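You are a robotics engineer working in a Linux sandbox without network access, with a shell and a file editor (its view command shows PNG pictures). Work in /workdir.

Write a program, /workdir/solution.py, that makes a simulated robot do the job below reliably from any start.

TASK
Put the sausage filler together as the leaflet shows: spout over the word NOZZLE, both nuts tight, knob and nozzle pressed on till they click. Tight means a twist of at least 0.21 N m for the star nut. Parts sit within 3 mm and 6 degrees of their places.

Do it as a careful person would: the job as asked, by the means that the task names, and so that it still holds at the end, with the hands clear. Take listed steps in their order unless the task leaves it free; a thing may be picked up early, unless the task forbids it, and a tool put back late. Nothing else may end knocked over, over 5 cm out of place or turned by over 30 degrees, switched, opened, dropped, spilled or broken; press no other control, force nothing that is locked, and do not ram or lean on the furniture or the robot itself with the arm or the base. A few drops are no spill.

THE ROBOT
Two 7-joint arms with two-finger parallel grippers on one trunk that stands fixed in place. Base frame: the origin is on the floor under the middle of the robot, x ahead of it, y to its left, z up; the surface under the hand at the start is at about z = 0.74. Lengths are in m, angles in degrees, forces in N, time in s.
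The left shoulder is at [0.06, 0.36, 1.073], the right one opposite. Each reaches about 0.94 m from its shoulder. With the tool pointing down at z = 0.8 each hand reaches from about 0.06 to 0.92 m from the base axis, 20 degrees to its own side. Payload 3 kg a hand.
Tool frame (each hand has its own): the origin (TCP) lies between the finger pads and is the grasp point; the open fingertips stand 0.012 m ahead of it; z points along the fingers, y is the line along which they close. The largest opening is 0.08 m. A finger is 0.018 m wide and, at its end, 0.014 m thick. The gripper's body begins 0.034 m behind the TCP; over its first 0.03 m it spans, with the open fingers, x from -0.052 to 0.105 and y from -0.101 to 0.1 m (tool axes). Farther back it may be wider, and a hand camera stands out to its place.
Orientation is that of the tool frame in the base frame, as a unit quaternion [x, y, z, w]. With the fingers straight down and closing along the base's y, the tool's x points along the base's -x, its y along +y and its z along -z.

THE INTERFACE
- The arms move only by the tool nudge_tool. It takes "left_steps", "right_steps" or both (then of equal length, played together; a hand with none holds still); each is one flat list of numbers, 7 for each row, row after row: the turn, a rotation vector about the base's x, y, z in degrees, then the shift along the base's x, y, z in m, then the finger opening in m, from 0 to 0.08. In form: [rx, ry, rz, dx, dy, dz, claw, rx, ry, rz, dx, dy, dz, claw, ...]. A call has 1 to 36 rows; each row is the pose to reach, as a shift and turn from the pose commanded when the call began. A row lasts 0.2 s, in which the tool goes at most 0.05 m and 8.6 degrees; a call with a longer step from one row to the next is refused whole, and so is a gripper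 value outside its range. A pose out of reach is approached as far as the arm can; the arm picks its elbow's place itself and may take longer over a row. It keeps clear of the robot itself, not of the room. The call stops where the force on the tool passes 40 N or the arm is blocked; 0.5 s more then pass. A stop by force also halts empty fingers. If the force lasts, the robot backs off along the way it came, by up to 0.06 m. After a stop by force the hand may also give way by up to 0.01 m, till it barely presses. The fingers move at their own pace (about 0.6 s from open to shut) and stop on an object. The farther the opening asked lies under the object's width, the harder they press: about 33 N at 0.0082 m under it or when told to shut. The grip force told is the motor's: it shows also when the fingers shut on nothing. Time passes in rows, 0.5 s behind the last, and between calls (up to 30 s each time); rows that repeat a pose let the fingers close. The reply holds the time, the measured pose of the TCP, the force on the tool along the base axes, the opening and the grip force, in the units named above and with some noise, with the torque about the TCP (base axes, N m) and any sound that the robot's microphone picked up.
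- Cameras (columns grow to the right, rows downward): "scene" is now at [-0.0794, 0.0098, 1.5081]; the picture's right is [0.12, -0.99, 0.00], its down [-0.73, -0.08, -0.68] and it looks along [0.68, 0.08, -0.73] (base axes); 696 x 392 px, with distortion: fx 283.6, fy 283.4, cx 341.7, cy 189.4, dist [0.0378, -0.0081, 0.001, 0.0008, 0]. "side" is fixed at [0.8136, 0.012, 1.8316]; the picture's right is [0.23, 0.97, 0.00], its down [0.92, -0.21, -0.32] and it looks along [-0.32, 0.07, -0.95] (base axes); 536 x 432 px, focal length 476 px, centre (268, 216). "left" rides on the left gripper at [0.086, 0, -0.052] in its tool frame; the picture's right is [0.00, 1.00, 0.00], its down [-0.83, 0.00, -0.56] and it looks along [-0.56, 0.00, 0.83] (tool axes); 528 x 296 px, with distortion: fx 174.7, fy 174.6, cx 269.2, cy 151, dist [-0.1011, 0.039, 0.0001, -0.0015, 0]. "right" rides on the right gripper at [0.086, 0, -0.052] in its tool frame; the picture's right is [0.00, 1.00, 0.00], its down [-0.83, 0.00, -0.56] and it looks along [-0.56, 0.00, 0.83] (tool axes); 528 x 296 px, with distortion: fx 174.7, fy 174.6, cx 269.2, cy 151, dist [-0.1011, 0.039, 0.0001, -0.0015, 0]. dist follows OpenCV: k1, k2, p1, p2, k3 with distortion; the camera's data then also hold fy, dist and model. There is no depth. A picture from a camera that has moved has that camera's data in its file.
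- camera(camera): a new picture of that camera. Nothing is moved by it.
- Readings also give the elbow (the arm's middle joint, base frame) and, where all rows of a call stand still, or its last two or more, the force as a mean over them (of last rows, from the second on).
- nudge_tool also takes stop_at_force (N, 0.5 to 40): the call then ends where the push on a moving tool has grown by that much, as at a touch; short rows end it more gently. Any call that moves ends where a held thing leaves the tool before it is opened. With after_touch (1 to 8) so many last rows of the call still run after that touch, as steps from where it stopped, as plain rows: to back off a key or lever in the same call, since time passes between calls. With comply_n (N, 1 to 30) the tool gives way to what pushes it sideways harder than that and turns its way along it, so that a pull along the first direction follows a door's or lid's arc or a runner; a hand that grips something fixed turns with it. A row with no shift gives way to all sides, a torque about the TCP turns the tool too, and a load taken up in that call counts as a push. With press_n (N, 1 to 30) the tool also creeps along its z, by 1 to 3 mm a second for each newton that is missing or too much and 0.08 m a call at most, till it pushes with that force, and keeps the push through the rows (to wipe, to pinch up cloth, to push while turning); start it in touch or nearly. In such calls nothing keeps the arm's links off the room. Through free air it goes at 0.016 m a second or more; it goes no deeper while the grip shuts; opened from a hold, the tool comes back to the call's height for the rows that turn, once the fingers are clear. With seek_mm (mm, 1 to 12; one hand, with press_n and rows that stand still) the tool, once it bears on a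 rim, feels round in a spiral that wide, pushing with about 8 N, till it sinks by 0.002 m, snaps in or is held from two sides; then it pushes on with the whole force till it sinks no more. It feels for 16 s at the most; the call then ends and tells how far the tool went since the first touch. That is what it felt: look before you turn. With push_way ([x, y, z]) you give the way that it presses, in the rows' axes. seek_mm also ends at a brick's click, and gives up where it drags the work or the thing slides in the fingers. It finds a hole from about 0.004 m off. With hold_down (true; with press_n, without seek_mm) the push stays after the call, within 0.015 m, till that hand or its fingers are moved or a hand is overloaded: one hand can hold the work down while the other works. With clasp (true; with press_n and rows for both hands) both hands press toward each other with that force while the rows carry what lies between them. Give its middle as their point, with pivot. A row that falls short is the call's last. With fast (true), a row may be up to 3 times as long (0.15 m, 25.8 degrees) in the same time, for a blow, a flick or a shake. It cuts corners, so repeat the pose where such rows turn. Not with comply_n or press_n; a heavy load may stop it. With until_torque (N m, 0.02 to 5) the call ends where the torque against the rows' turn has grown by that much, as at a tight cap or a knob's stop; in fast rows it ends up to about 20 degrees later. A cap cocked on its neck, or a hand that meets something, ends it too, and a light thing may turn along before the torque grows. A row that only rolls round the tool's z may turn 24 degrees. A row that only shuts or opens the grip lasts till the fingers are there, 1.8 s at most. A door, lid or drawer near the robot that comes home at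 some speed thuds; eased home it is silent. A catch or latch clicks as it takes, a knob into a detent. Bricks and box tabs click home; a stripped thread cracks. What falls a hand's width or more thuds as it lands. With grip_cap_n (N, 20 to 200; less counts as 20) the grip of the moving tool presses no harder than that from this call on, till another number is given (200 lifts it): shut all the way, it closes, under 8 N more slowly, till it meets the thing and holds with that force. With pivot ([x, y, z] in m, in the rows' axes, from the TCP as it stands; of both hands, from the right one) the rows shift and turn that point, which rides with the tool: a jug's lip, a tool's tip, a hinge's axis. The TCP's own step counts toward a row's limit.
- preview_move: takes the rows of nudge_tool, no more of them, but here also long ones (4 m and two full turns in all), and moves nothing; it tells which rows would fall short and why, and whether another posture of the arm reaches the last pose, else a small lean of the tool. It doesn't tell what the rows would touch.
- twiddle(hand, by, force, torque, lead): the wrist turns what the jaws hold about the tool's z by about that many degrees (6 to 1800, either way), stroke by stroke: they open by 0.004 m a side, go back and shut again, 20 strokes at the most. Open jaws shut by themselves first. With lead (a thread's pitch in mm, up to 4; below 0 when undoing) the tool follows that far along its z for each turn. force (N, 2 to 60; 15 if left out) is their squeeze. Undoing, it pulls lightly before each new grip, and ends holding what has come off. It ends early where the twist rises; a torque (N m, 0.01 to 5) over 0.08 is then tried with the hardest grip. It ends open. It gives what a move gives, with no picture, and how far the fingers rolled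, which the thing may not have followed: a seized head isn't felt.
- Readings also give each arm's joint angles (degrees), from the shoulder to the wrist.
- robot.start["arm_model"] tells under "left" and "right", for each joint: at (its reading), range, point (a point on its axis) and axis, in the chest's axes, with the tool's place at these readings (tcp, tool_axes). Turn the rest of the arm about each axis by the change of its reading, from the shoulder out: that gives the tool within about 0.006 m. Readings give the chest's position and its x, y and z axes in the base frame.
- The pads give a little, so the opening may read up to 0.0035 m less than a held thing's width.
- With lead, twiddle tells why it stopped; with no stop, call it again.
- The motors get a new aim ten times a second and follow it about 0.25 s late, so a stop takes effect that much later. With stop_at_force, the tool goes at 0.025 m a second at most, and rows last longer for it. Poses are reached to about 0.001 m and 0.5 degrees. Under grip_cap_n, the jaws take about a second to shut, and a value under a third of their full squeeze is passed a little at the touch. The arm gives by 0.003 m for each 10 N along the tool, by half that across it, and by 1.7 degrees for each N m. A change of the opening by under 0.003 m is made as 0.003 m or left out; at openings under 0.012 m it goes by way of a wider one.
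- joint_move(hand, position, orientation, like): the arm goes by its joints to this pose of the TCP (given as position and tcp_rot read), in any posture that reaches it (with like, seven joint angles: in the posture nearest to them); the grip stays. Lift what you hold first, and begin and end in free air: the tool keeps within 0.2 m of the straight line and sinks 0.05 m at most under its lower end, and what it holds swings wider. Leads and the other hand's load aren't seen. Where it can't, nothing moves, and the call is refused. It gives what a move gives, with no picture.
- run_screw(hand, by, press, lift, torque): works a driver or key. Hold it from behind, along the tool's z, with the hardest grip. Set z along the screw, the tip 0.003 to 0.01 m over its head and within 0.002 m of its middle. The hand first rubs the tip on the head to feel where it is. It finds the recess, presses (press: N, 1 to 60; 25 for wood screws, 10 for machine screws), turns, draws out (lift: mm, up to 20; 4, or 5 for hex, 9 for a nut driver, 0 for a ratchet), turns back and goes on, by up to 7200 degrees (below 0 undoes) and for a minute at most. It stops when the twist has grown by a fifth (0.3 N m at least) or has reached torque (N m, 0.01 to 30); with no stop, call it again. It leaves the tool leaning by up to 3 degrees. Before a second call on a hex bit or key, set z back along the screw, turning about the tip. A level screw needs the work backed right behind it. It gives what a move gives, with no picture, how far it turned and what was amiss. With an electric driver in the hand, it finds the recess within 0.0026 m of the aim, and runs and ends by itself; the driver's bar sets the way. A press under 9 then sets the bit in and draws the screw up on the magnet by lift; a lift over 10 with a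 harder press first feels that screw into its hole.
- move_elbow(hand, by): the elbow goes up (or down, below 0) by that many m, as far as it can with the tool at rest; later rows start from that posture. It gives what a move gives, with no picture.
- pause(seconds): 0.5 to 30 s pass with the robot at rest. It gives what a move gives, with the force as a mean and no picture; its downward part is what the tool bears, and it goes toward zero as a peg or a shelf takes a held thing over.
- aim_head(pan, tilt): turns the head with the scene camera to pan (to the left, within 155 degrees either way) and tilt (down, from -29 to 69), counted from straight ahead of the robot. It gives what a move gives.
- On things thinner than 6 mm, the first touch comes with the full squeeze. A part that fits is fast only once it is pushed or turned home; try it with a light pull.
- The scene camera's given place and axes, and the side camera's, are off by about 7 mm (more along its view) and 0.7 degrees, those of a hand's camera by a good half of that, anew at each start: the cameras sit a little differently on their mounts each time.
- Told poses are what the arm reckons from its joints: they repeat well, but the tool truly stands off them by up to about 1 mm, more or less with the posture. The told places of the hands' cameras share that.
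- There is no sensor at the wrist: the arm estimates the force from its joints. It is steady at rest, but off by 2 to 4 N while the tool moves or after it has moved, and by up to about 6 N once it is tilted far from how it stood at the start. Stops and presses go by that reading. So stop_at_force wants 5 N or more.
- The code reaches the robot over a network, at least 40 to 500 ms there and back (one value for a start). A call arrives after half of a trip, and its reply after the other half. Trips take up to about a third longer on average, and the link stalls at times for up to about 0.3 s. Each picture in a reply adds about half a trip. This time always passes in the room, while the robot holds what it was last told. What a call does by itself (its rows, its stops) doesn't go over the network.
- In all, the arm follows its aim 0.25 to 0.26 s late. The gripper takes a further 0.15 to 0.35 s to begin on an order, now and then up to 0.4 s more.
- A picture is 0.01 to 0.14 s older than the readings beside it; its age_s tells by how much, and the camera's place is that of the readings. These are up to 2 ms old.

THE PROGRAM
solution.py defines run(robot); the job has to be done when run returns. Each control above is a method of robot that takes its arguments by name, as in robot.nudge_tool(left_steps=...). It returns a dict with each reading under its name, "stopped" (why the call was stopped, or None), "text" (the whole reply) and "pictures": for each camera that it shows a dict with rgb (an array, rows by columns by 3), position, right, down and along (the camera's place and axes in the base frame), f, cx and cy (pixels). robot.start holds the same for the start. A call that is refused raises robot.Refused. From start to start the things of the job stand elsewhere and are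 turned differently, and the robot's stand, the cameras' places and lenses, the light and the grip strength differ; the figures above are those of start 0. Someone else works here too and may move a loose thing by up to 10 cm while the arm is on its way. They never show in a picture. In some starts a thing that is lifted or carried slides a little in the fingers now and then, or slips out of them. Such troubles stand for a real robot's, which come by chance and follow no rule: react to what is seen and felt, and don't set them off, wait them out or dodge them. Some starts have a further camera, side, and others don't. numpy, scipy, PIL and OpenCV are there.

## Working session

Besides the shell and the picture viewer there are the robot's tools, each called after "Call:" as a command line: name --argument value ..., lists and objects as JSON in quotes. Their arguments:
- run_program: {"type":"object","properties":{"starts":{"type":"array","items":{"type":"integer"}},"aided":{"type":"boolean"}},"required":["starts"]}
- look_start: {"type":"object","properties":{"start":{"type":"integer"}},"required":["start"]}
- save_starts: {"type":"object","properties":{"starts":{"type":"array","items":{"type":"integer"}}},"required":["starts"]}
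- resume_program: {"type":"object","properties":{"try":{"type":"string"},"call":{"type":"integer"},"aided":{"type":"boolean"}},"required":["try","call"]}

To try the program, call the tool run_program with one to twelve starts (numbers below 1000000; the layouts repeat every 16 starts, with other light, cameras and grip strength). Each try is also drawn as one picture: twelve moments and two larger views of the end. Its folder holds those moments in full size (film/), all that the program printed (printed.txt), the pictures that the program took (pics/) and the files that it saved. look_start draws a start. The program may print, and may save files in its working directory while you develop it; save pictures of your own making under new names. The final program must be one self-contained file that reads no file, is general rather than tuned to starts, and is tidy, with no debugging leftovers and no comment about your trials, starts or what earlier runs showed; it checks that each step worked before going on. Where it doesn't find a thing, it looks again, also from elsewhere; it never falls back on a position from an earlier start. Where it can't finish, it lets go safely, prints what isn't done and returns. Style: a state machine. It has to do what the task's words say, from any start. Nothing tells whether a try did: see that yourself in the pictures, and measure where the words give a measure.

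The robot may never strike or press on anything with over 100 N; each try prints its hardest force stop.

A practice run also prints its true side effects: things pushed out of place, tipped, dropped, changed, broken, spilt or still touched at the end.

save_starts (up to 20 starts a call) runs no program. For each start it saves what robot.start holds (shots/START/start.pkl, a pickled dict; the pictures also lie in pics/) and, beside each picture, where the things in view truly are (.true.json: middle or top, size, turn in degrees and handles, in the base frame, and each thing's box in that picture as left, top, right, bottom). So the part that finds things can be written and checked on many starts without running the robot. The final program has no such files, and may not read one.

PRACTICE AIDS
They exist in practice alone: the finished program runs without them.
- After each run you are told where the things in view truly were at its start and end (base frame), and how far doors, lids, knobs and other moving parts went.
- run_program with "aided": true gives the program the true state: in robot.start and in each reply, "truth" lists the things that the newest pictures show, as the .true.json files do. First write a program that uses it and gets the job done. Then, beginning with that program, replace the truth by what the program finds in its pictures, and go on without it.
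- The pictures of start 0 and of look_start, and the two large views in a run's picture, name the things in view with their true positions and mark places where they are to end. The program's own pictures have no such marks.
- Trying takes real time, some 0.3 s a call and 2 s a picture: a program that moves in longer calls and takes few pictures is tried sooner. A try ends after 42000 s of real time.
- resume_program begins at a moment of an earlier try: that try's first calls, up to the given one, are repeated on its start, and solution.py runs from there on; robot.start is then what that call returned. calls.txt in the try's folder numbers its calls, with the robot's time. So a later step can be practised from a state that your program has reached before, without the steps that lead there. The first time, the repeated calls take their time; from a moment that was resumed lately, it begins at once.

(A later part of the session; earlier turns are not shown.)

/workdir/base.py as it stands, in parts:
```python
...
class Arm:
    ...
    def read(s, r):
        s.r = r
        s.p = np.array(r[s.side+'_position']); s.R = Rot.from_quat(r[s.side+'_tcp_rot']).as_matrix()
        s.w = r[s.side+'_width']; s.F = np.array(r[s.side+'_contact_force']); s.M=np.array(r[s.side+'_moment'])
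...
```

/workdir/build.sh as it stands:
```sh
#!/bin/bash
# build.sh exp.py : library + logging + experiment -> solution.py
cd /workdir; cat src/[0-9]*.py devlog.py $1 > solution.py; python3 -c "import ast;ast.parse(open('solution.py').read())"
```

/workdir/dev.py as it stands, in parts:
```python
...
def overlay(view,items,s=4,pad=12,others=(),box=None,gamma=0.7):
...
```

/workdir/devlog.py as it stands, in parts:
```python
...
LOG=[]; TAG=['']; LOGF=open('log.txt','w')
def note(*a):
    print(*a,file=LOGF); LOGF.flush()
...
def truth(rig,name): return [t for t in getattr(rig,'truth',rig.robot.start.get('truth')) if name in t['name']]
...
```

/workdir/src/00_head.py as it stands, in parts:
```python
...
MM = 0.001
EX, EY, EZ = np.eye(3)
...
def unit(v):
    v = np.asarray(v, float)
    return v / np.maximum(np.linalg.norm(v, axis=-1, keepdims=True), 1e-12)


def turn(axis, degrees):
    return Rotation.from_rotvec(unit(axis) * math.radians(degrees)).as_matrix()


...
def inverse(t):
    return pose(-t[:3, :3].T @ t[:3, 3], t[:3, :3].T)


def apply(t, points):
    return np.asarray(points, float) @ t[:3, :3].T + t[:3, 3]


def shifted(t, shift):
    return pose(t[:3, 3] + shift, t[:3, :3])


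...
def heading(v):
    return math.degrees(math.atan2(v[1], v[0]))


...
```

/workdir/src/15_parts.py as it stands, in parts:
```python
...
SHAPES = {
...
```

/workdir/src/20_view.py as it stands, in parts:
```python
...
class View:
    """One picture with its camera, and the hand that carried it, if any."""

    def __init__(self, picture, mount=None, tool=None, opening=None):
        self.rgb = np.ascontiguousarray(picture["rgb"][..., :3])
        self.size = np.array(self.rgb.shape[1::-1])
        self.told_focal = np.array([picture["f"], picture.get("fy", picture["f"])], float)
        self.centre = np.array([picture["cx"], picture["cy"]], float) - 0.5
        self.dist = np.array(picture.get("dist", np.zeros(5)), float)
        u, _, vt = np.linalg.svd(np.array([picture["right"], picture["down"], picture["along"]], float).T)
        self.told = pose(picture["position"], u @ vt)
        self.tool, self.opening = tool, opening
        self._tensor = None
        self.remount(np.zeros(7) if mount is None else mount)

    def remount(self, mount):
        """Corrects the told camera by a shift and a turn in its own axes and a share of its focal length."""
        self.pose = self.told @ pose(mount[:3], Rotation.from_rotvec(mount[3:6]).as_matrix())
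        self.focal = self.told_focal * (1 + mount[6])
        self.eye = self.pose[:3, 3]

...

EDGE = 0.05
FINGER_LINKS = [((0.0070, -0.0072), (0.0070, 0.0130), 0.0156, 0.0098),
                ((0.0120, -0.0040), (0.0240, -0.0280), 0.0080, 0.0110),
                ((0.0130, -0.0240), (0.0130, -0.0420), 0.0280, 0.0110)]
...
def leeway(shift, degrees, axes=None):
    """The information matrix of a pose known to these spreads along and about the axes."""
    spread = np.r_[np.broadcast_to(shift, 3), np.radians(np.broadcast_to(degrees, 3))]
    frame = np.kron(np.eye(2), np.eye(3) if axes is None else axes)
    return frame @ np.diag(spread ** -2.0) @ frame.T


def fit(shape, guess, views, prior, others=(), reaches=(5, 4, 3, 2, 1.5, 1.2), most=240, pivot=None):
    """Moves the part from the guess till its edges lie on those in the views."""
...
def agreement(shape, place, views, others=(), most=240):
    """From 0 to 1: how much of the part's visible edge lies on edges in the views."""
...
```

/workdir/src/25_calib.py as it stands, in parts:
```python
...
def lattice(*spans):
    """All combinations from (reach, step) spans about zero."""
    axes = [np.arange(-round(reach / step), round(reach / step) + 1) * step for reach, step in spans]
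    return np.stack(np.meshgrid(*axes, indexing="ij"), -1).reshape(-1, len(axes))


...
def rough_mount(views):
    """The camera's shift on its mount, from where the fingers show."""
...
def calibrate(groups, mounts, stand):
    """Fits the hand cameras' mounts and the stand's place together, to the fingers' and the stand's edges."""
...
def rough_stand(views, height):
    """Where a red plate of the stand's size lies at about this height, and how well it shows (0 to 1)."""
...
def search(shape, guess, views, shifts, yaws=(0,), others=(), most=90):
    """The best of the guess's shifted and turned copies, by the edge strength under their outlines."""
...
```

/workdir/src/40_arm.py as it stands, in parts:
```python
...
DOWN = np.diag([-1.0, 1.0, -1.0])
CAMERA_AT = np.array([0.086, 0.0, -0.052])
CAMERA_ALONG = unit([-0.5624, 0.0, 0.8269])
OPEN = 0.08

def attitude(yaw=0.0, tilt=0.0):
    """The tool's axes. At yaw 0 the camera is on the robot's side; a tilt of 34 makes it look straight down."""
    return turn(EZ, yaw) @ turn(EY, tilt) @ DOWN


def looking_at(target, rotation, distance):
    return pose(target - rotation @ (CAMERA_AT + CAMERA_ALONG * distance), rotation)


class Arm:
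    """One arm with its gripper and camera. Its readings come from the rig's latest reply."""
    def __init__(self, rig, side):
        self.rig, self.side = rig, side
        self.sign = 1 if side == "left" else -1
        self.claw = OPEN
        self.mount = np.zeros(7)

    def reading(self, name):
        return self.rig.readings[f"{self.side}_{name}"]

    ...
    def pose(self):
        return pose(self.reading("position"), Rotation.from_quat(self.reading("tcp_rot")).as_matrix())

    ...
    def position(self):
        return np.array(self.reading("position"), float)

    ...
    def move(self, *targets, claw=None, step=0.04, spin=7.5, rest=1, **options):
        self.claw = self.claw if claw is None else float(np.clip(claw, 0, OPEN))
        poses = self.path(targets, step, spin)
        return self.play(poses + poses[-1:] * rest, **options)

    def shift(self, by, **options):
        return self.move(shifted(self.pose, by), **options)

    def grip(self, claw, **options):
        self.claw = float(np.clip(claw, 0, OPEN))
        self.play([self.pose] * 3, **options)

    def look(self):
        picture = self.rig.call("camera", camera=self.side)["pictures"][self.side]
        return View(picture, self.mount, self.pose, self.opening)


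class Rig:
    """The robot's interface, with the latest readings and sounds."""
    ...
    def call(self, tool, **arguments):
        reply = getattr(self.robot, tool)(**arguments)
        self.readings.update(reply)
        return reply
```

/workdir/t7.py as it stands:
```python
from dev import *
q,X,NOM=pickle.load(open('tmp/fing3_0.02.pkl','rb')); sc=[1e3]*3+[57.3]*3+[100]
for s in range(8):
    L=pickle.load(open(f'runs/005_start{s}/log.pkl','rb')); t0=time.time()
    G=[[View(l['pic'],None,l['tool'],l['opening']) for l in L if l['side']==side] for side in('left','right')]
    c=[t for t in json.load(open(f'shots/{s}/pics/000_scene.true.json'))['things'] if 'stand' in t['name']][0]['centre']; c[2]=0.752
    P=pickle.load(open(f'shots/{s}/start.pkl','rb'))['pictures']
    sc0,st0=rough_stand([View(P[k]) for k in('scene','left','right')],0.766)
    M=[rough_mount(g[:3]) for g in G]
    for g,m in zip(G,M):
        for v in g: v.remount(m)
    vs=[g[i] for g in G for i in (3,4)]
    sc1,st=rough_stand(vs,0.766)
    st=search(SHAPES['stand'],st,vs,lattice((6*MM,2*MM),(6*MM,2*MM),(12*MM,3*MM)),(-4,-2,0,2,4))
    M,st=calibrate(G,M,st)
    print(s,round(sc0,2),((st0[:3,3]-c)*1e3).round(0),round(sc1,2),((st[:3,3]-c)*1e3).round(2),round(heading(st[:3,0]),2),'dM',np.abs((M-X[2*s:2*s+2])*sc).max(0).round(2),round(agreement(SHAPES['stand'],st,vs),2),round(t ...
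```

```bash
cd /workdir
python3 - <<'E'
s=open('src/20_view.py').read()
s=s.replace("def __init__(self, picture, mount=None, tool=None, opening=None):","def __init__(self, picture, mount=None, opening=None):")
s=s.replace("        self.tool, self.opening = tool, opening\n","        self.opening = opening\n        self.tool = None if opening is None else self.told @ inverse(CAMERA)\n")
s=s.replace("EDGE = 0.05\n","EDGE = 0.05\nCAMERA = pose([0.0863, 0.0, -0.052], np.array([EY, unit([-0.827, 0, -0.5622]), unit([-0.5622, 0, 0.827])]).T)\n")
open('src/20_view.py','w').write(s)
s=open('src/40_arm.py').read()
s=s.replace("CAMERA_AT = np.array([0.086, 0.0, -0.052])\nCAMERA_ALONG = unit([-0.5624, 0.0, 0.8269])\n","").replace("(CAMERA_AT + CAMERA_ALONG * distance)","apply(CAMERA, EZ * distance)")
s=s.replace("        self.mount = np.zeros(7)\n","        self.mount = np.zeros(7)\n        self.offset = np.zeros(3)\n")
s=s.replace('return pose(self.reading("position"), Rot','return pose(self.position, Rot').replace('return np.array(self.reading("position"), float)','return self.reading("position") + self.offset')
s=s.replace('''        return View(picture, self.mount, self.pose, self.opening)''','''        view = View(picture, self.mount, self.opening)
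        self.offset = view.tool[:3, 3] - self.reading("position")
        return view''')
open('src/40_arm.py','w').write(s)
E
sed -i "s/View(l\['pic'\],None,l\['tool'\],l\['opening'\])/View(l['pic'],None,l['opening'])/" t7.py; python3 t7.py
cat > exp/common.py <<'E'
def mm(v): return np.round(np.asarray(v)*1e3,1)
def show(p): return f"{mm(p[:3,3])} lean{np.round(np.degrees(p[:2,2]),1)} yaw{heading(p[:3,0]):.1f}"
def showh(h): return f"{mm(h[:3,3])} ax{np.round(h[:3,2],3)}"
def survey(rig):
    _,st=rough_stand([View(rig.robot.start['pictures'][c]) for c in('scene','left','right')],0.766); S=st[:3,3]+[0,0,0.008]
    for A in rig.arms: park(A)
    G=[]
    for A in rig.arms:
        g=A.sign; G.append([])
        for (x,y),yaw,tilt,d,w in [((-0.04,0.34),0,20,0.33,0.08),((0.02,0.36),45,15,0.33,0.05),((-0.08,0.28),-70,15,0.33,0.02),((0.02,0.08),-50,20,0.33,0.065),((-0.12,0.08),0,25,0.31,0.035),((0.0,0.12),0,0,0.37,0.08)]:
            A.move(looking_at(S+[x,g*y,0],attitude(g*yaw,tilt),d),claw=w,rest=2); G[-1].append(A.look())
        park(A)
    M=[rough_mount(g[:3]) for g in G]
    for g,m in zip(G,M):
        for v in g: v.remount(m)
    vs=[g[i] for g in G for i in (3,4)]
    _,st=rough_stand(vs,0.766)
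    st=search(SHAPES['stand'],st,vs,lattice((6*MM,2*MM),(6*MM,2*MM),(12*MM,3*MM)),(-4,-2,0,2,4))
    M,st=calibrate(G,M,st)
    for A,m in zip(rig.arms,M): A.mount=m
    note('stand',show(st)); return st,G[0]+G[1]
def park(A): A.move(pose([*A.position[:2],max(A.position[2],1.05)],A.pose[:3,:3]),pose([0.35,A.sign*0.5,1.1],attitude()))
def seed(rig,name,k=0):
    t=[t for t in rig.robot.start['truth'] if name in t['name']][k]; c=np.array(t['centre'])
    if name=='head': return pose(c+[0.0105,0,-0.0235])
    R=turn(EZ,t['yaw'])@turn(EY,t['tilt'])
    if name=='bar': R=turn(EZ,t['yaw']+90)
    if name=='nut': R=turn(EZ,t['yaw']-18)
    return pose(c-R@[0,0,t['size'][2]/2],R)
def precise(A,t):
    s=A.move(t,step=0.02,rest=2)
    if not s and np.linalg.norm(A.position-t[:3,3])>0.0003: s=A.move(t,rest=2)
    return s
def pick(rig,A,name,guess,grasp,claw,views,back=0.06,free=(0.1,0.1,5)):
    sh=SHAPES[name]; TAG[0]='pick '+name
    guess=fit(sh,guess,views,leeway([.002,.002,.0007],free)); t=grasp(guess)
    A.move(pose([*A.position[:2],1.03],A.pose[:3,:3]),pose([*t[:2,3],1.03],t[:3,:3]),shifted(t,[0,0,back]),claw=0.08,rest=2); v=A.look()
    p=fit(sh,guess,[v],leeway([.002,.002,.0004],free)); note(name,'far',show(guess),'near',show(p),agreement(sh,p,[v])); t=grasp(p)
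    A.move(shifted(t,[0,0,0.025]),claw=claw,rest=2); precise(A,t); A.grip(0.0)
    h=inverse(A.pose)@p; rig.call('pause',seconds=0.5,) ; A.shift([0,0,0.04],step=0.015,rest=2)
    return held(A,name,h)
def held(A,name,h):
    v=A.look(); sh=SHAPES[name]; TAG[0]='held '+name
    p=fit(sh,v.tool@h,[v],leeway([.002,.001,.001],[1,2,3],v.tool[:3,:3]),pivot=inverse(h)[:3,3]); h2=inverse(v.tool)@p
    note(name,'held',showh(h),'->',showh(h2),agreement(sh,p,[v])); LOG[-1]['items']=[(name,p)]; return h2
def over(A,t,z):
    A.move(pose([*A.position[:2],z],A.pose[:3,:3]),pose([*t[:2,3],z],t[:3,:3]))
def refit(A,name,guess,others):
    v=A.look(); sh=SHAPES[name]; p=fit(sh,guess,[v],leeway([.002,.002,.0005],[0.1,0.1,1]),[(SHAPES[n],q) for n,q in others]); note(name,'seen',show(guess),'->',show(p),agreement(sh,p,[v],[(SHAPES[n],q) for n,q in others])); LOG[-1]['items']=[(name,p)]+others; return p
def lower(A,t,extra=0.003,force=8):
    s=A.move(shifted(t,[0,0,-extra]),step=0.004,stop_at_force=force,rest=0); note('lowered: left',mm(A.position-t[:3,3]),s); return s
def tr(rig,name):
    rig.call('camera',camera='scene'); note('TRUTH',[(t['centre'],t['yaw'],t['tilt']) for t in truth(rig,name)])
E
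cat > exp/m1.py <<'E'
def main(robot):
    rig=Rig(robot); L,R=rig.arms; st,views=survey(rig); S=st[:3,3]
    # head
    h=pick(rig,L,'head',seed(rig,'head'),lambda p:pose(apply(p,[-0.0325,0,0.048]),attitude(-90)),0.024,views)
    goal=shifted(st,[0,0,0.014]); t=goal@inverse(h); over(L,t,1.02); precise(L,shifted(t,[0,0,0.02]))
    h=held(L,'head',h); st=refit(L,'stand',st,[('head',L.pose@h)]); goal=shifted(st,[0,0,0.014]); t=goal@inverse(h)
    precise(L,shifted(t,[0,0,0.008])); lower(L,t); L.grip(0.02); L.shift([0,0,0.04]); head=refit(L,'head',goal,[]); L.shift([0,0,0.12]); tr(rig,'head')
    # ring
    h=pick(rig,L,'ring',seed(rig,'ring'),lambda p:pose(p[:3,3]+[-0.0265,0,0.0125],attitude(-90)),0.024,views)
    goal=shifted(head,[0,0,0.047]); t=goal@inverse(h); over(L,t,1.02); precise(L,shifted(t,[0,0,0.015]))
    h=held(L,'ring',h); head=refit(L,'head',head,[('ring',L.pose@h)]); goal=shifted(head,[0,0,0.047]); t=goal@inverse(h)
    precise(L,shifted(t,[0,0,0.004])); lower(L,t,force=6); L.shift([0,0,0.001]); L.grip(0.02); L.shift([0,0,0.04]); refit(L,'ring',shifted(head,[0,0,0.033]),[('head',head)]); L.shift([0,0,0.12]); tr(rig,'ring')
    # barrel
    h=pick(rig,L,'barrel',seed(rig,'barrel'),lambda p:pose(p[:3,3]+[0,0,0.098],attitude(-90)),0.08,views)
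    goal=shifted(head,[0,0,0.038]); t=goal@inverse(h); over(L,t,1.07); precise(L,shifted(t,[0,0,0.025]))
    h=held(L,'barrel',h); refit(L,'head',head,[('barrel',L.pose@h)]); t=goal@inverse(h)
    precise(L,shifted(t,[0,0,0.012])); lower(L,t); L.grip(0.08); L.shift([0,0,0.05]); barrel=refit(L,'barrel',goal,[('head',head)]); tr(rig,'barrel')
    # plunger
    h=pick(rig,L,'plunger',seed(rig,'plunger'),lambda p:pose(p[:3,3]+[0,0,0.160],attitude(-90)),0.04,views)
    goal=shifted(barrel,[0,0,0.105]); t=goal@inverse(h); over(L,t,1.12); precise(L,shifted(t,[0,0,0.015]))
    h=held(L,'plunger',h); barrel=refit(L,'barrel',barrel,[('plunger',L.pose@h)]); t=shifted(barrel,[0,0,0.105])@inverse(h)
    precise(L,shifted(t,[0,0,0.004])); lower(L,shifted(t,[0,0,-0.105]),force=10); L.grip(0.04); L.shift([0,0,0.05]); pl=refit(L,'plunger',barrel,[('barrel',barrel)]); tr(rig,'plunger'); park(L)
    # bar
    h=pick(rig,R,'bar',seed(rig,'bar'),lambda p:pose(p[:3,3]+[0,0,0.015],attitude(90+heading(p[:3,0]))),0.06,views)
    goal=shifted(st,[0,0,0.188]); t=goal@inverse(h); over(R,t,1.03); precise(R,shifted(t,[0,0,0.008]))
    h=held(R,'bar',h); st2=refit(R,'stand',st,[('bar',R.pose@h),('barrel',barrel),('head',head)]); t=shifted(st2,[0,0,0.188])@inverse(h)
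    precise(R,shifted(t,[0,0,0.003])); lower(R,shifted(t,[0,0,-0.031]),force=8); R.shift([0,0,0.001]); R.grip(0.05); R.shift([0,0,0.05]); bar=refit(R,'bar',shifted(st,[0,0,0.157]),[]); tr(rig,'bar')
    park(R)
E
cat exp/common.py exp/m1.py > tmp/e.py; ./build.sh tmp/e.py
```

```text
0 0.83 [2. 2. 0.] 0.87 [ 0.43 -1.09 -0.56] 0.01 dM [0.13 0.13 0.39 0.02 0.09 0.04 0.39] 0.57 1.2
1 0.69 [-6. -1.  0.] 0.87 [-0.26 -0.18  0.84] -0.11 dM [0.1  0.11 0.44 0.01 0.02 0.01 0.46] 0.54 1.1
2 0.85 [-3.  0.  0.] 0.86 [ 0.29 -1.1  -0.77] -0.11 dM [0.1  0.1  0.36 0.   0.08 0.03 0.48] 0.5 1.1
3 0.76 [-2.  7.  0.] 0.88 [ 1.28  0.49 -0.54] 0.09 dM [0.3  0.24 0.33 0.12 0.1  0.09 0.25] 0.55 1.1
4 0.72 [-3. -2.  0.] 0.87 [-0.36 -0.39  1.07] 0.08 dM [0.07 0.12 0.57 0.02 0.04 0.01 0.55] 0.54 1.1
5 0.74 [1. 0. 0.] 0.86 [ 0.36 -0.11 -0.18] 0.12 dM [0.14 0.17 0.18 0.05 0.03 0.03 0.1 ] 0.52 1.1
6 0.67 [0. 4. 0.] 0.87 [-0.5   0.52 -0.21] -0.03 dM [0.21 0.04 0.28 0.05 0.07 0.05 0.31] 0.49 1.0
7 0.75 [-6. -4.  0.] 0.88 [-1.14  0.31 -1.3 ] 0.15 dM [0.24 0.42 0.61 0.33 0.06 0.09 0.85] 0.48 1.0
```

Call:
run_program --starts '[0]' --aided true

```text
start 0: the program ran to its end; ended at 223 s after 138 calls; force stops 2, the hardest at 106 N; side effects: none; picture: runs/006_start0/film.png
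truly, at the start (base frame, m): outlet head middle [0.599, 0.25, 0.775], turned -90.0 degrees; sealing ring middle [0.445, 0.25, 0.762], turned -90.0 degrees; filler barrel middle [0.562, 0.452, 0.804], turned 8.0 degrees; plunger middle [0.673, 0.441, 0.835], turned -85.0 degrees; cross bar middle [0.62, -0.25, 0.772], turned -90.0 degrees; guide bush middle [0.455, 0.078, 0.762], turned 57.0 degrees; star nut middle [0.598, -0.121, 0.763], turned -30.0 degrees; star nut middle [0.471, -0.075, 0.763], turned -2.0 degrees; plunger knob middle [0.614, -0.391, 0.767], turned 55.0 degrees; filling nozzle middle [0.445, -0.245, 0.763], turned -27.0 degrees; filler stand middle [0.595, 0.03, 0.846], turned -90.0 degrees; grey chopping board middle [0.535, 0.03, 0.753], turned -90.0 degrees; leaflet middle [0.839, -0.001, 0.873], turned -87.0 degrees
truly, at the end (base frame, m): outlet head middle [0.583, 0.026, 0.791], turned -87.0 degrees; sealing ring middle [0.594, 0.027, 0.804], turned -8.0 degrees; filler barrel middle [0.594, 0.026, 0.859], turned -1.0 degrees; plunger middle [0.593, 0.026, 0.988], turned 0.0 degrees; cross bar middle [0.62, -0.25, 0.772], turned -90.0 degrees; guide bush middle [0.455, 0.078, 0.762], turned 57.0 degrees; star nut middle [0.598, -0.121, 0.763], turned -30.0 degrees; star nut middle [0.471, -0.075, 0.763], turned -2.0 degrees; plunger knob middle [0.614, -0.391, 0.767], turned 55.0 degrees; filling nozzle middle [0.447, -0.243, 0.763], turned 44.0 degrees; pepper pot middle [0.505, -0.655, 0.773], turned -90.0 degrees; salt pot middle [0.505, -0.735, 0.773], turned -90.0 degrees
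```

```bash
cd /workdir && ls && wc -l src/* exp/* devlog.py dev.py && cat build.sh && cat devlog.py
```

```text
base.py
build.sh
cal0.py
dev.py
devlog.py
exp
mont.py
pics
runs
shots
solution.py
src
start0
t1.py
t2.py
t3.py
t3b.py
t4.py
t5.py
t6.py
t7.py
t8.py
tmp
up.py
   83 src/00_head.py
  137 src/10_shapes.py
   31 src/15_parts.py
  192 src/20_view.py
  115 src/25_calib.py
  116 src/40_arm.py
   53 exp/common.py
   28 exp/m1.py
   25 exp/survey.py
   30 devlog.py
   53 dev.py
  863 total
#!/bin/bash
# build.sh exp.py : library + logging + experiment -> solution.py
cd /workdir; cat src/[0-9]*.py devlog.py $1 > solution.py; python3 -c "import ast;ast.parse(open('solution.py').read())"

# ---- development logging
import pickle, atexit
np.set_printoptions(precision=4, suppress=True, linewidth=170)
LOG=[]; TAG=['']; LOGF=open('log.txt','w')
def note(*a):
    print(*a,file=LOGF); LOGF.flush()
_call=Rig.call
def _logged(self,tool,**kw):
    r=_call(self,tool,**kw)
    self.n=getattr(self,'n',0)+1
    if r.get('truth'): self.truth=r['truth']
    side='left' if ('left_steps' in kw or kw.get('hand')=='left' or kw.get('camera')=='left') else 'right'
    if tool=='camera':
        c=kw['camera']; arm=getattr(self,c,None)
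        LOG.append(dict(tag=TAG[0],n=self.n,side=c,pic=r['pictures'][c],tool=arm and arm.pose,opening=arm and arm.opening,mount=arm and arm.mount,truth=r.get('truth')))
        note(f'#{self.n} camera {c} [{len(LOG)-1}] {TAG[0]}')
    elif tool=='preview_move': note(f'#{self.n} preview {side}', r['text'][:300].replace('\n',' | '))
    else:
        std=('time','left_','right_','chest','head pan','left joints','right joints','truth')
        extra=' | '.join(l for l in r['text'].split('\n') if not l.startswith(std))
        o={k:(np.round(v,3) if k!='hand' else v) for k,v in kw.items() if not k.endswith('steps')}
        note(f"#{self.n} t{r.get('time')} {tool[:7]} {side[0]} {o or ''} p{r.get(side+'_position')} F{r.get(side+'_contact_force')} M{r.get(side+'_moment')} w{r.get(side+'_width')} g{r.get(side+'_finger_force')} {extra[:400]}")
    return r
Rig.call=_logged
def dump(): pickle.dump(LOG,open('log.pkl','wb'))
def truth(rig,name): return [t for t in getattr(rig,'truth',rig.robot.start.get('truth')) if name in t['name']]
def run(robot):
    try: main(robot)
    finally: dump()
```

```bash
cd /workdir && cat src/00_head.py src/10_shapes.py src/15_parts.py
```

```text
"""Assembles the sausage filler with two arms, guided by the hand cameras and by touch.

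Lengths are in metres and angles in degrees; a pose is a 4 x 4 matrix in the base frame.
Every part has its own frame: the origin in the middle of its foot, z along its axis.
"""
import math

import cv2
import numpy as np
from scipy.optimize import least_squares
from scipy.spatial.transform import Rotation

MM = 0.001
EX, EY, EZ = np.eye(3)


# ---------------------------------------------------------------- geometry

def unit(v):
    v = np.asarray(v, float)
    return v / np.maximum(np.linalg.norm(v, axis=-1, keepdims=True), 1e-12)


def turn(axis, degrees):
    return Rotation.from_rotvec(unit(axis) * math.radians(degrees)).as_matrix()


def rotvec(matrix):
    return Rotation.from_matrix(matrix).as_rotvec()


def pose(position=(0, 0, 0), rotation=None):
    out = np.eye(4)
    out[:3, 3] = position
    if rotation is not None:
        out[:3, :3] = rotation
    return out


def inverse(t):
    return pose(-t[:3, :3].T @ t[:3, 3], t[:3, :3].T)


def apply(t, points):
    return np.asarray(points, float) @ t[:3, :3].T + t[:3, 3]


def shifted(t, shift):
    return pose(t[:3, 3] + shift, t[:3, :3])


def turned(t, rotation, about):
    return pose(about + rotation @ (t[:3, 3] - about), rotation @ t[:3, :3])


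def angle(a, b):
    return math.degrees(math.acos(np.clip(unit(a) @ unit(b), -1, 1)))


def swing(a, b):
    """The shortest rotation that takes direction a to direction b."""
    axis = np.cross(a, b)
    if np.linalg.norm(axis) < 1e-9:
        axis = np.cross(a, EX if abs(unit(a)[0]) < 0.9 else EY)
    return turn(axis, angle(a, b))


def heading(v):
    return math.degrees(math.atan2(v[1], v[0]))


def level(degrees):
    return np.array([math.cos(math.radians(degrees)), math.sin(math.radians(degrees)), 0.0])


def wrap(degrees, period=360.0):
    return (degrees + period / 2) % period - period / 2


def flat(v):
    return math.hypot(v[0], v[1])


# ---------------------------------------------------------------- shapes

class Lathe:
    """A solid swept round z from a closed profile of (radius, height) in mm, counter-clockwise.

    `outline` gives a section other than a circle, as (x, y) points for radius 1.
    A lathe that is not `solid` only lends its edges, as the rim of a hole does.
    """
    CELL = 0.25 * MM

    def __init__(self, profile, outline=None, frame=None, solid=True, paint=None):
        self.profile = np.array(profile, float) * MM
        self.frame = np.eye(4) if frame is None else frame
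        self.back = inverse(self.frame)
        self.solid, self.paint, self.round = solid, paint, outline is None
        if outline is None:
            a = np.linspace(-np.pi, np.pi, 48, endpoint=False)
            outline = np.c_[np.cos(a), np.sin(a)]
        self.outline = np.asarray(outline, float)
        self.low, self.high = self.profile[:, 1].min(), self.profile[:, 1].max()
        self.reach = self.profile[:, 0].max() * np.linalg.norm(self.outline, axis=1).max()
        dense = np.concatenate([np.linspace(a, b, 40) for a, b in
                                zip(self.outline, np.roll(self.outline, -1, 0))])
        self.scale = np.interp(np.linspace(-np.pi, np.pi, 721), np.arctan2(dense[:, 1], dense[:, 0]),
                               np.linalg.norm(dense, axis=1), period=2 * np.pi)
        cells = np.round((self.profile - [0, self.low]) / self.CELL).astype(np.int32)
        self.mask = np.zeros((cells[:, 1].max() + 1, cells[:, 0].max() + 2), np.uint8)
        cv2.fillPoly(self.mask, [cells], 1)

    def inside(self, points):
        p = apply(self.back, points)
        r = np.hypot(p[..., 0], p[..., 1])
        if not self.round:
            r = r / self.scale[((np.arctan2(p[..., 1], p[..., 0]) + np.pi) * 360 / np.pi).astype(int)]
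        col = np.minimum((r / self.CELL + 0.5).astype(int), self.mask.shape[1] - 1)
        row = np.clip(((p[..., 2] - self.low) / self.CELL + 0.5).astype(int), 0, self.mask.shape[0] - 1)
        return (self.mask[row, col] > 0) & (p[..., 2] > self.low) & (p[..., 2] < self.high)

    def blocks(self, points, eye):
        """Which points this solid hides from the eye."""
        ray = unit(eye - points)
        p, d = apply(self.back, points), ray @ self.back[:3, :3].T
        a = np.maximum(d[:, 0] ** 2 + d[:, 1] ** 2, 1e-9)
        b = (p[:, 0] * d[:, 0] + p[:, 1] * d[:, 1]) / a
        half = np.sqrt(np.maximum(b * b - (p[:, 0] ** 2 + p[:, 1] ** 2 - self.reach ** 2) / a, 0))
        dz = np.where(np.abs(d[:, 2]) < 1e-6, 1e-6, d[:, 2])
        z0, z1 = (self.low - p[:, 2]) / dz, (self.high - p[:, 2]) / dz
        start = np.maximum(np.maximum(-b - half, np.minimum(z0, z1)), 0.0)
        end = np.minimum(-b + half, np.maximum(z0, z1))
        met = np.flatnonzero(end > start + 1e-4)
        hidden = np.zeros(len(points), bool)
        if len(met):
            t = start[met, None] + (end - start)[met, None] * np.linspace(0.02, 0.98, 20)
            hidden[met] = self.inside(points[met, None] + t[..., None] * ray[met, None]).any(1)
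        return hidden

    def samples(self, step):
        """Points along the mesh's edges (place, tangent, two face normals, crease) and on its faces."""
        v = np.dstack([self.profile[:, :1] * self.outline[:, 0], self.profile[:, :1] * self.outline[:, 1],
                       np.repeat(self.profile[:, 1:], len(self.outline), 1)])
        v = apply(self.frame, v)
        up, on = np.roll(v, -1, 0), np.roll(v, -1, 1)
        across = np.cross(np.roll(up, -1, 1) - v, up - on)
        area = np.linalg.norm(across, axis=2) / 2
        normal = unit(across)
        edges = []
        for end, other in ((on, np.roll(normal, 1, 0)), (up, np.roll(normal, 1, 1))):
            a, b, n, m = (x.reshape(-1, 3) for x in (v, end, normal, other))
            length, cos = np.linalg.norm(b - a, axis=1), np.sum(n * m, 1)
            length[(np.linalg.norm(n, axis=1) < 0.5) | (np.linalg.norm(m, axis=1) < 0.5) | (cos > 0.99999)] = 0
            if end is up:
                length = length.reshape(area.shape).T.ravel()
                a, b, n, m = (x.reshape(*area.shape, 3).transpose(1, 0, 2).reshape(-1, 3) for x in (a, b, n, m))
                cos = np.sum(n * m, 1)
            total = np.cumsum(length)
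            at = np.arange(step / 2, total[-1], step)
            i = np.searchsorted(total, at)
            share = ((total[i] - at) / length[i])[:, None]
            edges.append(np.c_[b[i] + (a[i] - b[i]) * share, unit(b[i] - a[i]), n[i], m[i], cos[i] < 0.8])
        total = np.cumsum(area.ravel())
        i = np.searchsorted(total, np.arange(0, total[-1], (2 * step) ** 2) + 1e-12)
        share = (np.arange(len(i)) * 0.618 % 1)[:, None]
        a, b = ((v + on) / 2).reshape(-1, 3), ((up + np.roll(up, -1, 1)) / 2).reshape(-1, 3)
        return np.vstack(edges), np.c_[a[i] + (b[i] - a[i]) * share, normal.reshape(-1, 3)[i]]


class Shape:
    """A rigid part made of lathes, with the edges and faces that a camera can see of it."""

    def __init__(self, lathes, step=1.5 * MM):
        self.lathes = lathes
        sampled = [lathe.samples(step) for lathe in lathes]
        edges = np.vstack([e for e, _ in sampled])
        self.points, self.tangent, self.face_a, self.face_b = (edges[:, k:k + 3] for k in (0, 3, 6, 9))
        self.crease = edges[:, 12] > 0
        self.hole = np.concatenate([np.full(len(e), not lathe.solid) for lathe, (e, _) in zip(lathes, sampled)])
        self.skin = np.vstack([f for lathe, (_, f) in zip(lathes, sampled) if lathe.solid])
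        self.painted = np.vstack([f for lathe, (_, f) in zip(lathes, sampled) if lathe.paint] or [self.skin])
        low, high = self.points.min(0), self.points.max(0)
        self.middle, self.radius = (low + high) / 2, np.linalg.norm(high - low) / 2
        self.hull = self.points[self.crease] if self.crease.any() else self.points

    def blocks(self, points, eye):
        hidden = np.zeros(len(points), bool)
        for lathe in self.lathes:
            if lathe.solid:
                hidden |= lathe.blocks(points, eye)
        return hidden

    def contour(self, eye, most):
        """Points and tangents of the edges seen from the eye, and which of them are silhouette."""
        ray = eye - self.points
        a, b = np.sum(ray * self.face_a, 1) > 0, np.sum(ray * self.face_b, 1) > 0
        i = np.flatnonzero((a != b) | (self.crease & a))
        i = i[::max(1, round(len(i) / most))]
        lifted = self.points[i] + 0.5 * MM * (unit(self.face_a[i] + self.face_b[i]) + unit(ray[i]))
        i = i[~self.blocks(lifted, eye)]
        return self.points[i], self.tangent[i], (a != b)[i] & ~self.hole[i]


def ring(inner, outer, low, high):
    return [(inner, low), (outer, low), (outer, high), (inner, high)]


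def rounded(half_x, half_y, corner):
    """A rectangle with rounded corners, for a lathe of radius half_x."""
    out = []
    for k, (sx, sy) in enumerate(((1, 1), (-1, 1), (-1, -1), (1, -1))):
        a = np.radians(90 * k + np.linspace(0, 90, 7))
        out.append(np.c_[sx * (half_x - corner) + corner * np.cos(a), sy * (half_y - corner) + corner * np.sin(a)])
    return np.vstack(out) / half_x


def at_mm(x, y, z=0.0, rotation=None):
    return pose(np.array([x, y, z]) * MM, rotation)


def lobes(count, depth):
    a = np.linspace(-np.pi, np.pi, 60, endpoint=False)
    r = 1 - depth * (1 - np.cos(count * a)) / 2
    return np.c_[r * np.cos(a), r * np.sin(a)]


ROD_Y = 55.0
PLATE_TOP = 14 * MM
SHAPES = {
    "stand": Shape([Lathe(ring(0, 54.6, 3, 14), rounded(55, 90, 14), paint=True),
                    Lathe(ring(29.8, 35.2, 14, 19))]
                   + [Lathe(ring(0, 3.9, 20, 188), frame=at_mm(0, y)) for y in (-ROD_Y, ROD_Y)], 3 * MM),
    "head": Shape([Lathe([(0, 0), (28.3, 0), (28.3, 29), (34.4, 32.6), (34.4, 47), (32.4, 47), (30.7, 44), (30.7, 33),
                          (23, 33), (23, 30), (7, 14), (0, 14)], paint=True),
                   Lathe([(6, 27), (10, 27), (10, 38), (8.5, 38), (8.5, 55.5), (6, 55.5)],
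                         frame=at_mm(0, 0, 19, turn(EY, -90)))], 2 * MM),
    "ring": Shape([Lathe(ring(23, 30, 0, 5))], 2 * MM),
    "barrel": Shape([Lathe(ring(27, 30, 0, 105))], 3 * MM),
    "plunger": Shape([Lathe(ring(0, 26, 0, 14), paint=True), Lathe(ring(0, 5, 14, 167))], 2 * MM),
    "bar": Shape([Lathe(ring(0, 18, 0, 12), rounded(18, 70, 7))]
                 + [Lathe(ring(0, r, 11.9, 12), frame=at_mm(0, y), solid=False)
                    for y, r in ((-ROD_Y, 5), (0, 10.5), (ROD_Y, 5))], 2 * MM),
    "bush": Shape([Lathe([(5.4, 0), (9.7, 0), (9.9, 10), (14, 10), (14, 20), (5.4, 20)])], 1.2 * MM),
    "nut": Shape([Lathe([(0, 8), (14.5, 8), (16.7, 10), (16.7, 20.3), (15, 22), (0, 22)], lobes(5, 0.18), paint=True),
                  Lathe(ring(4, 8, 0, 8))], 1.2 * MM),
    "knob": Shape([Lathe([(5, 0), (12, 0), (12, 7), (20.3, 14.5), (22, 18.5), (22, 22.5), (20.5, 25.8), (17, 28), (11, 29.5), (0, 30), (0, 15),
                          (5, 15)])]),
    "nozzle": Shape([Lathe([(9, 0), (13, 0), (13, 24), (8, 48), (6.5, 85), (5, 85), (6, 48), (9, 20)])]),
}
```

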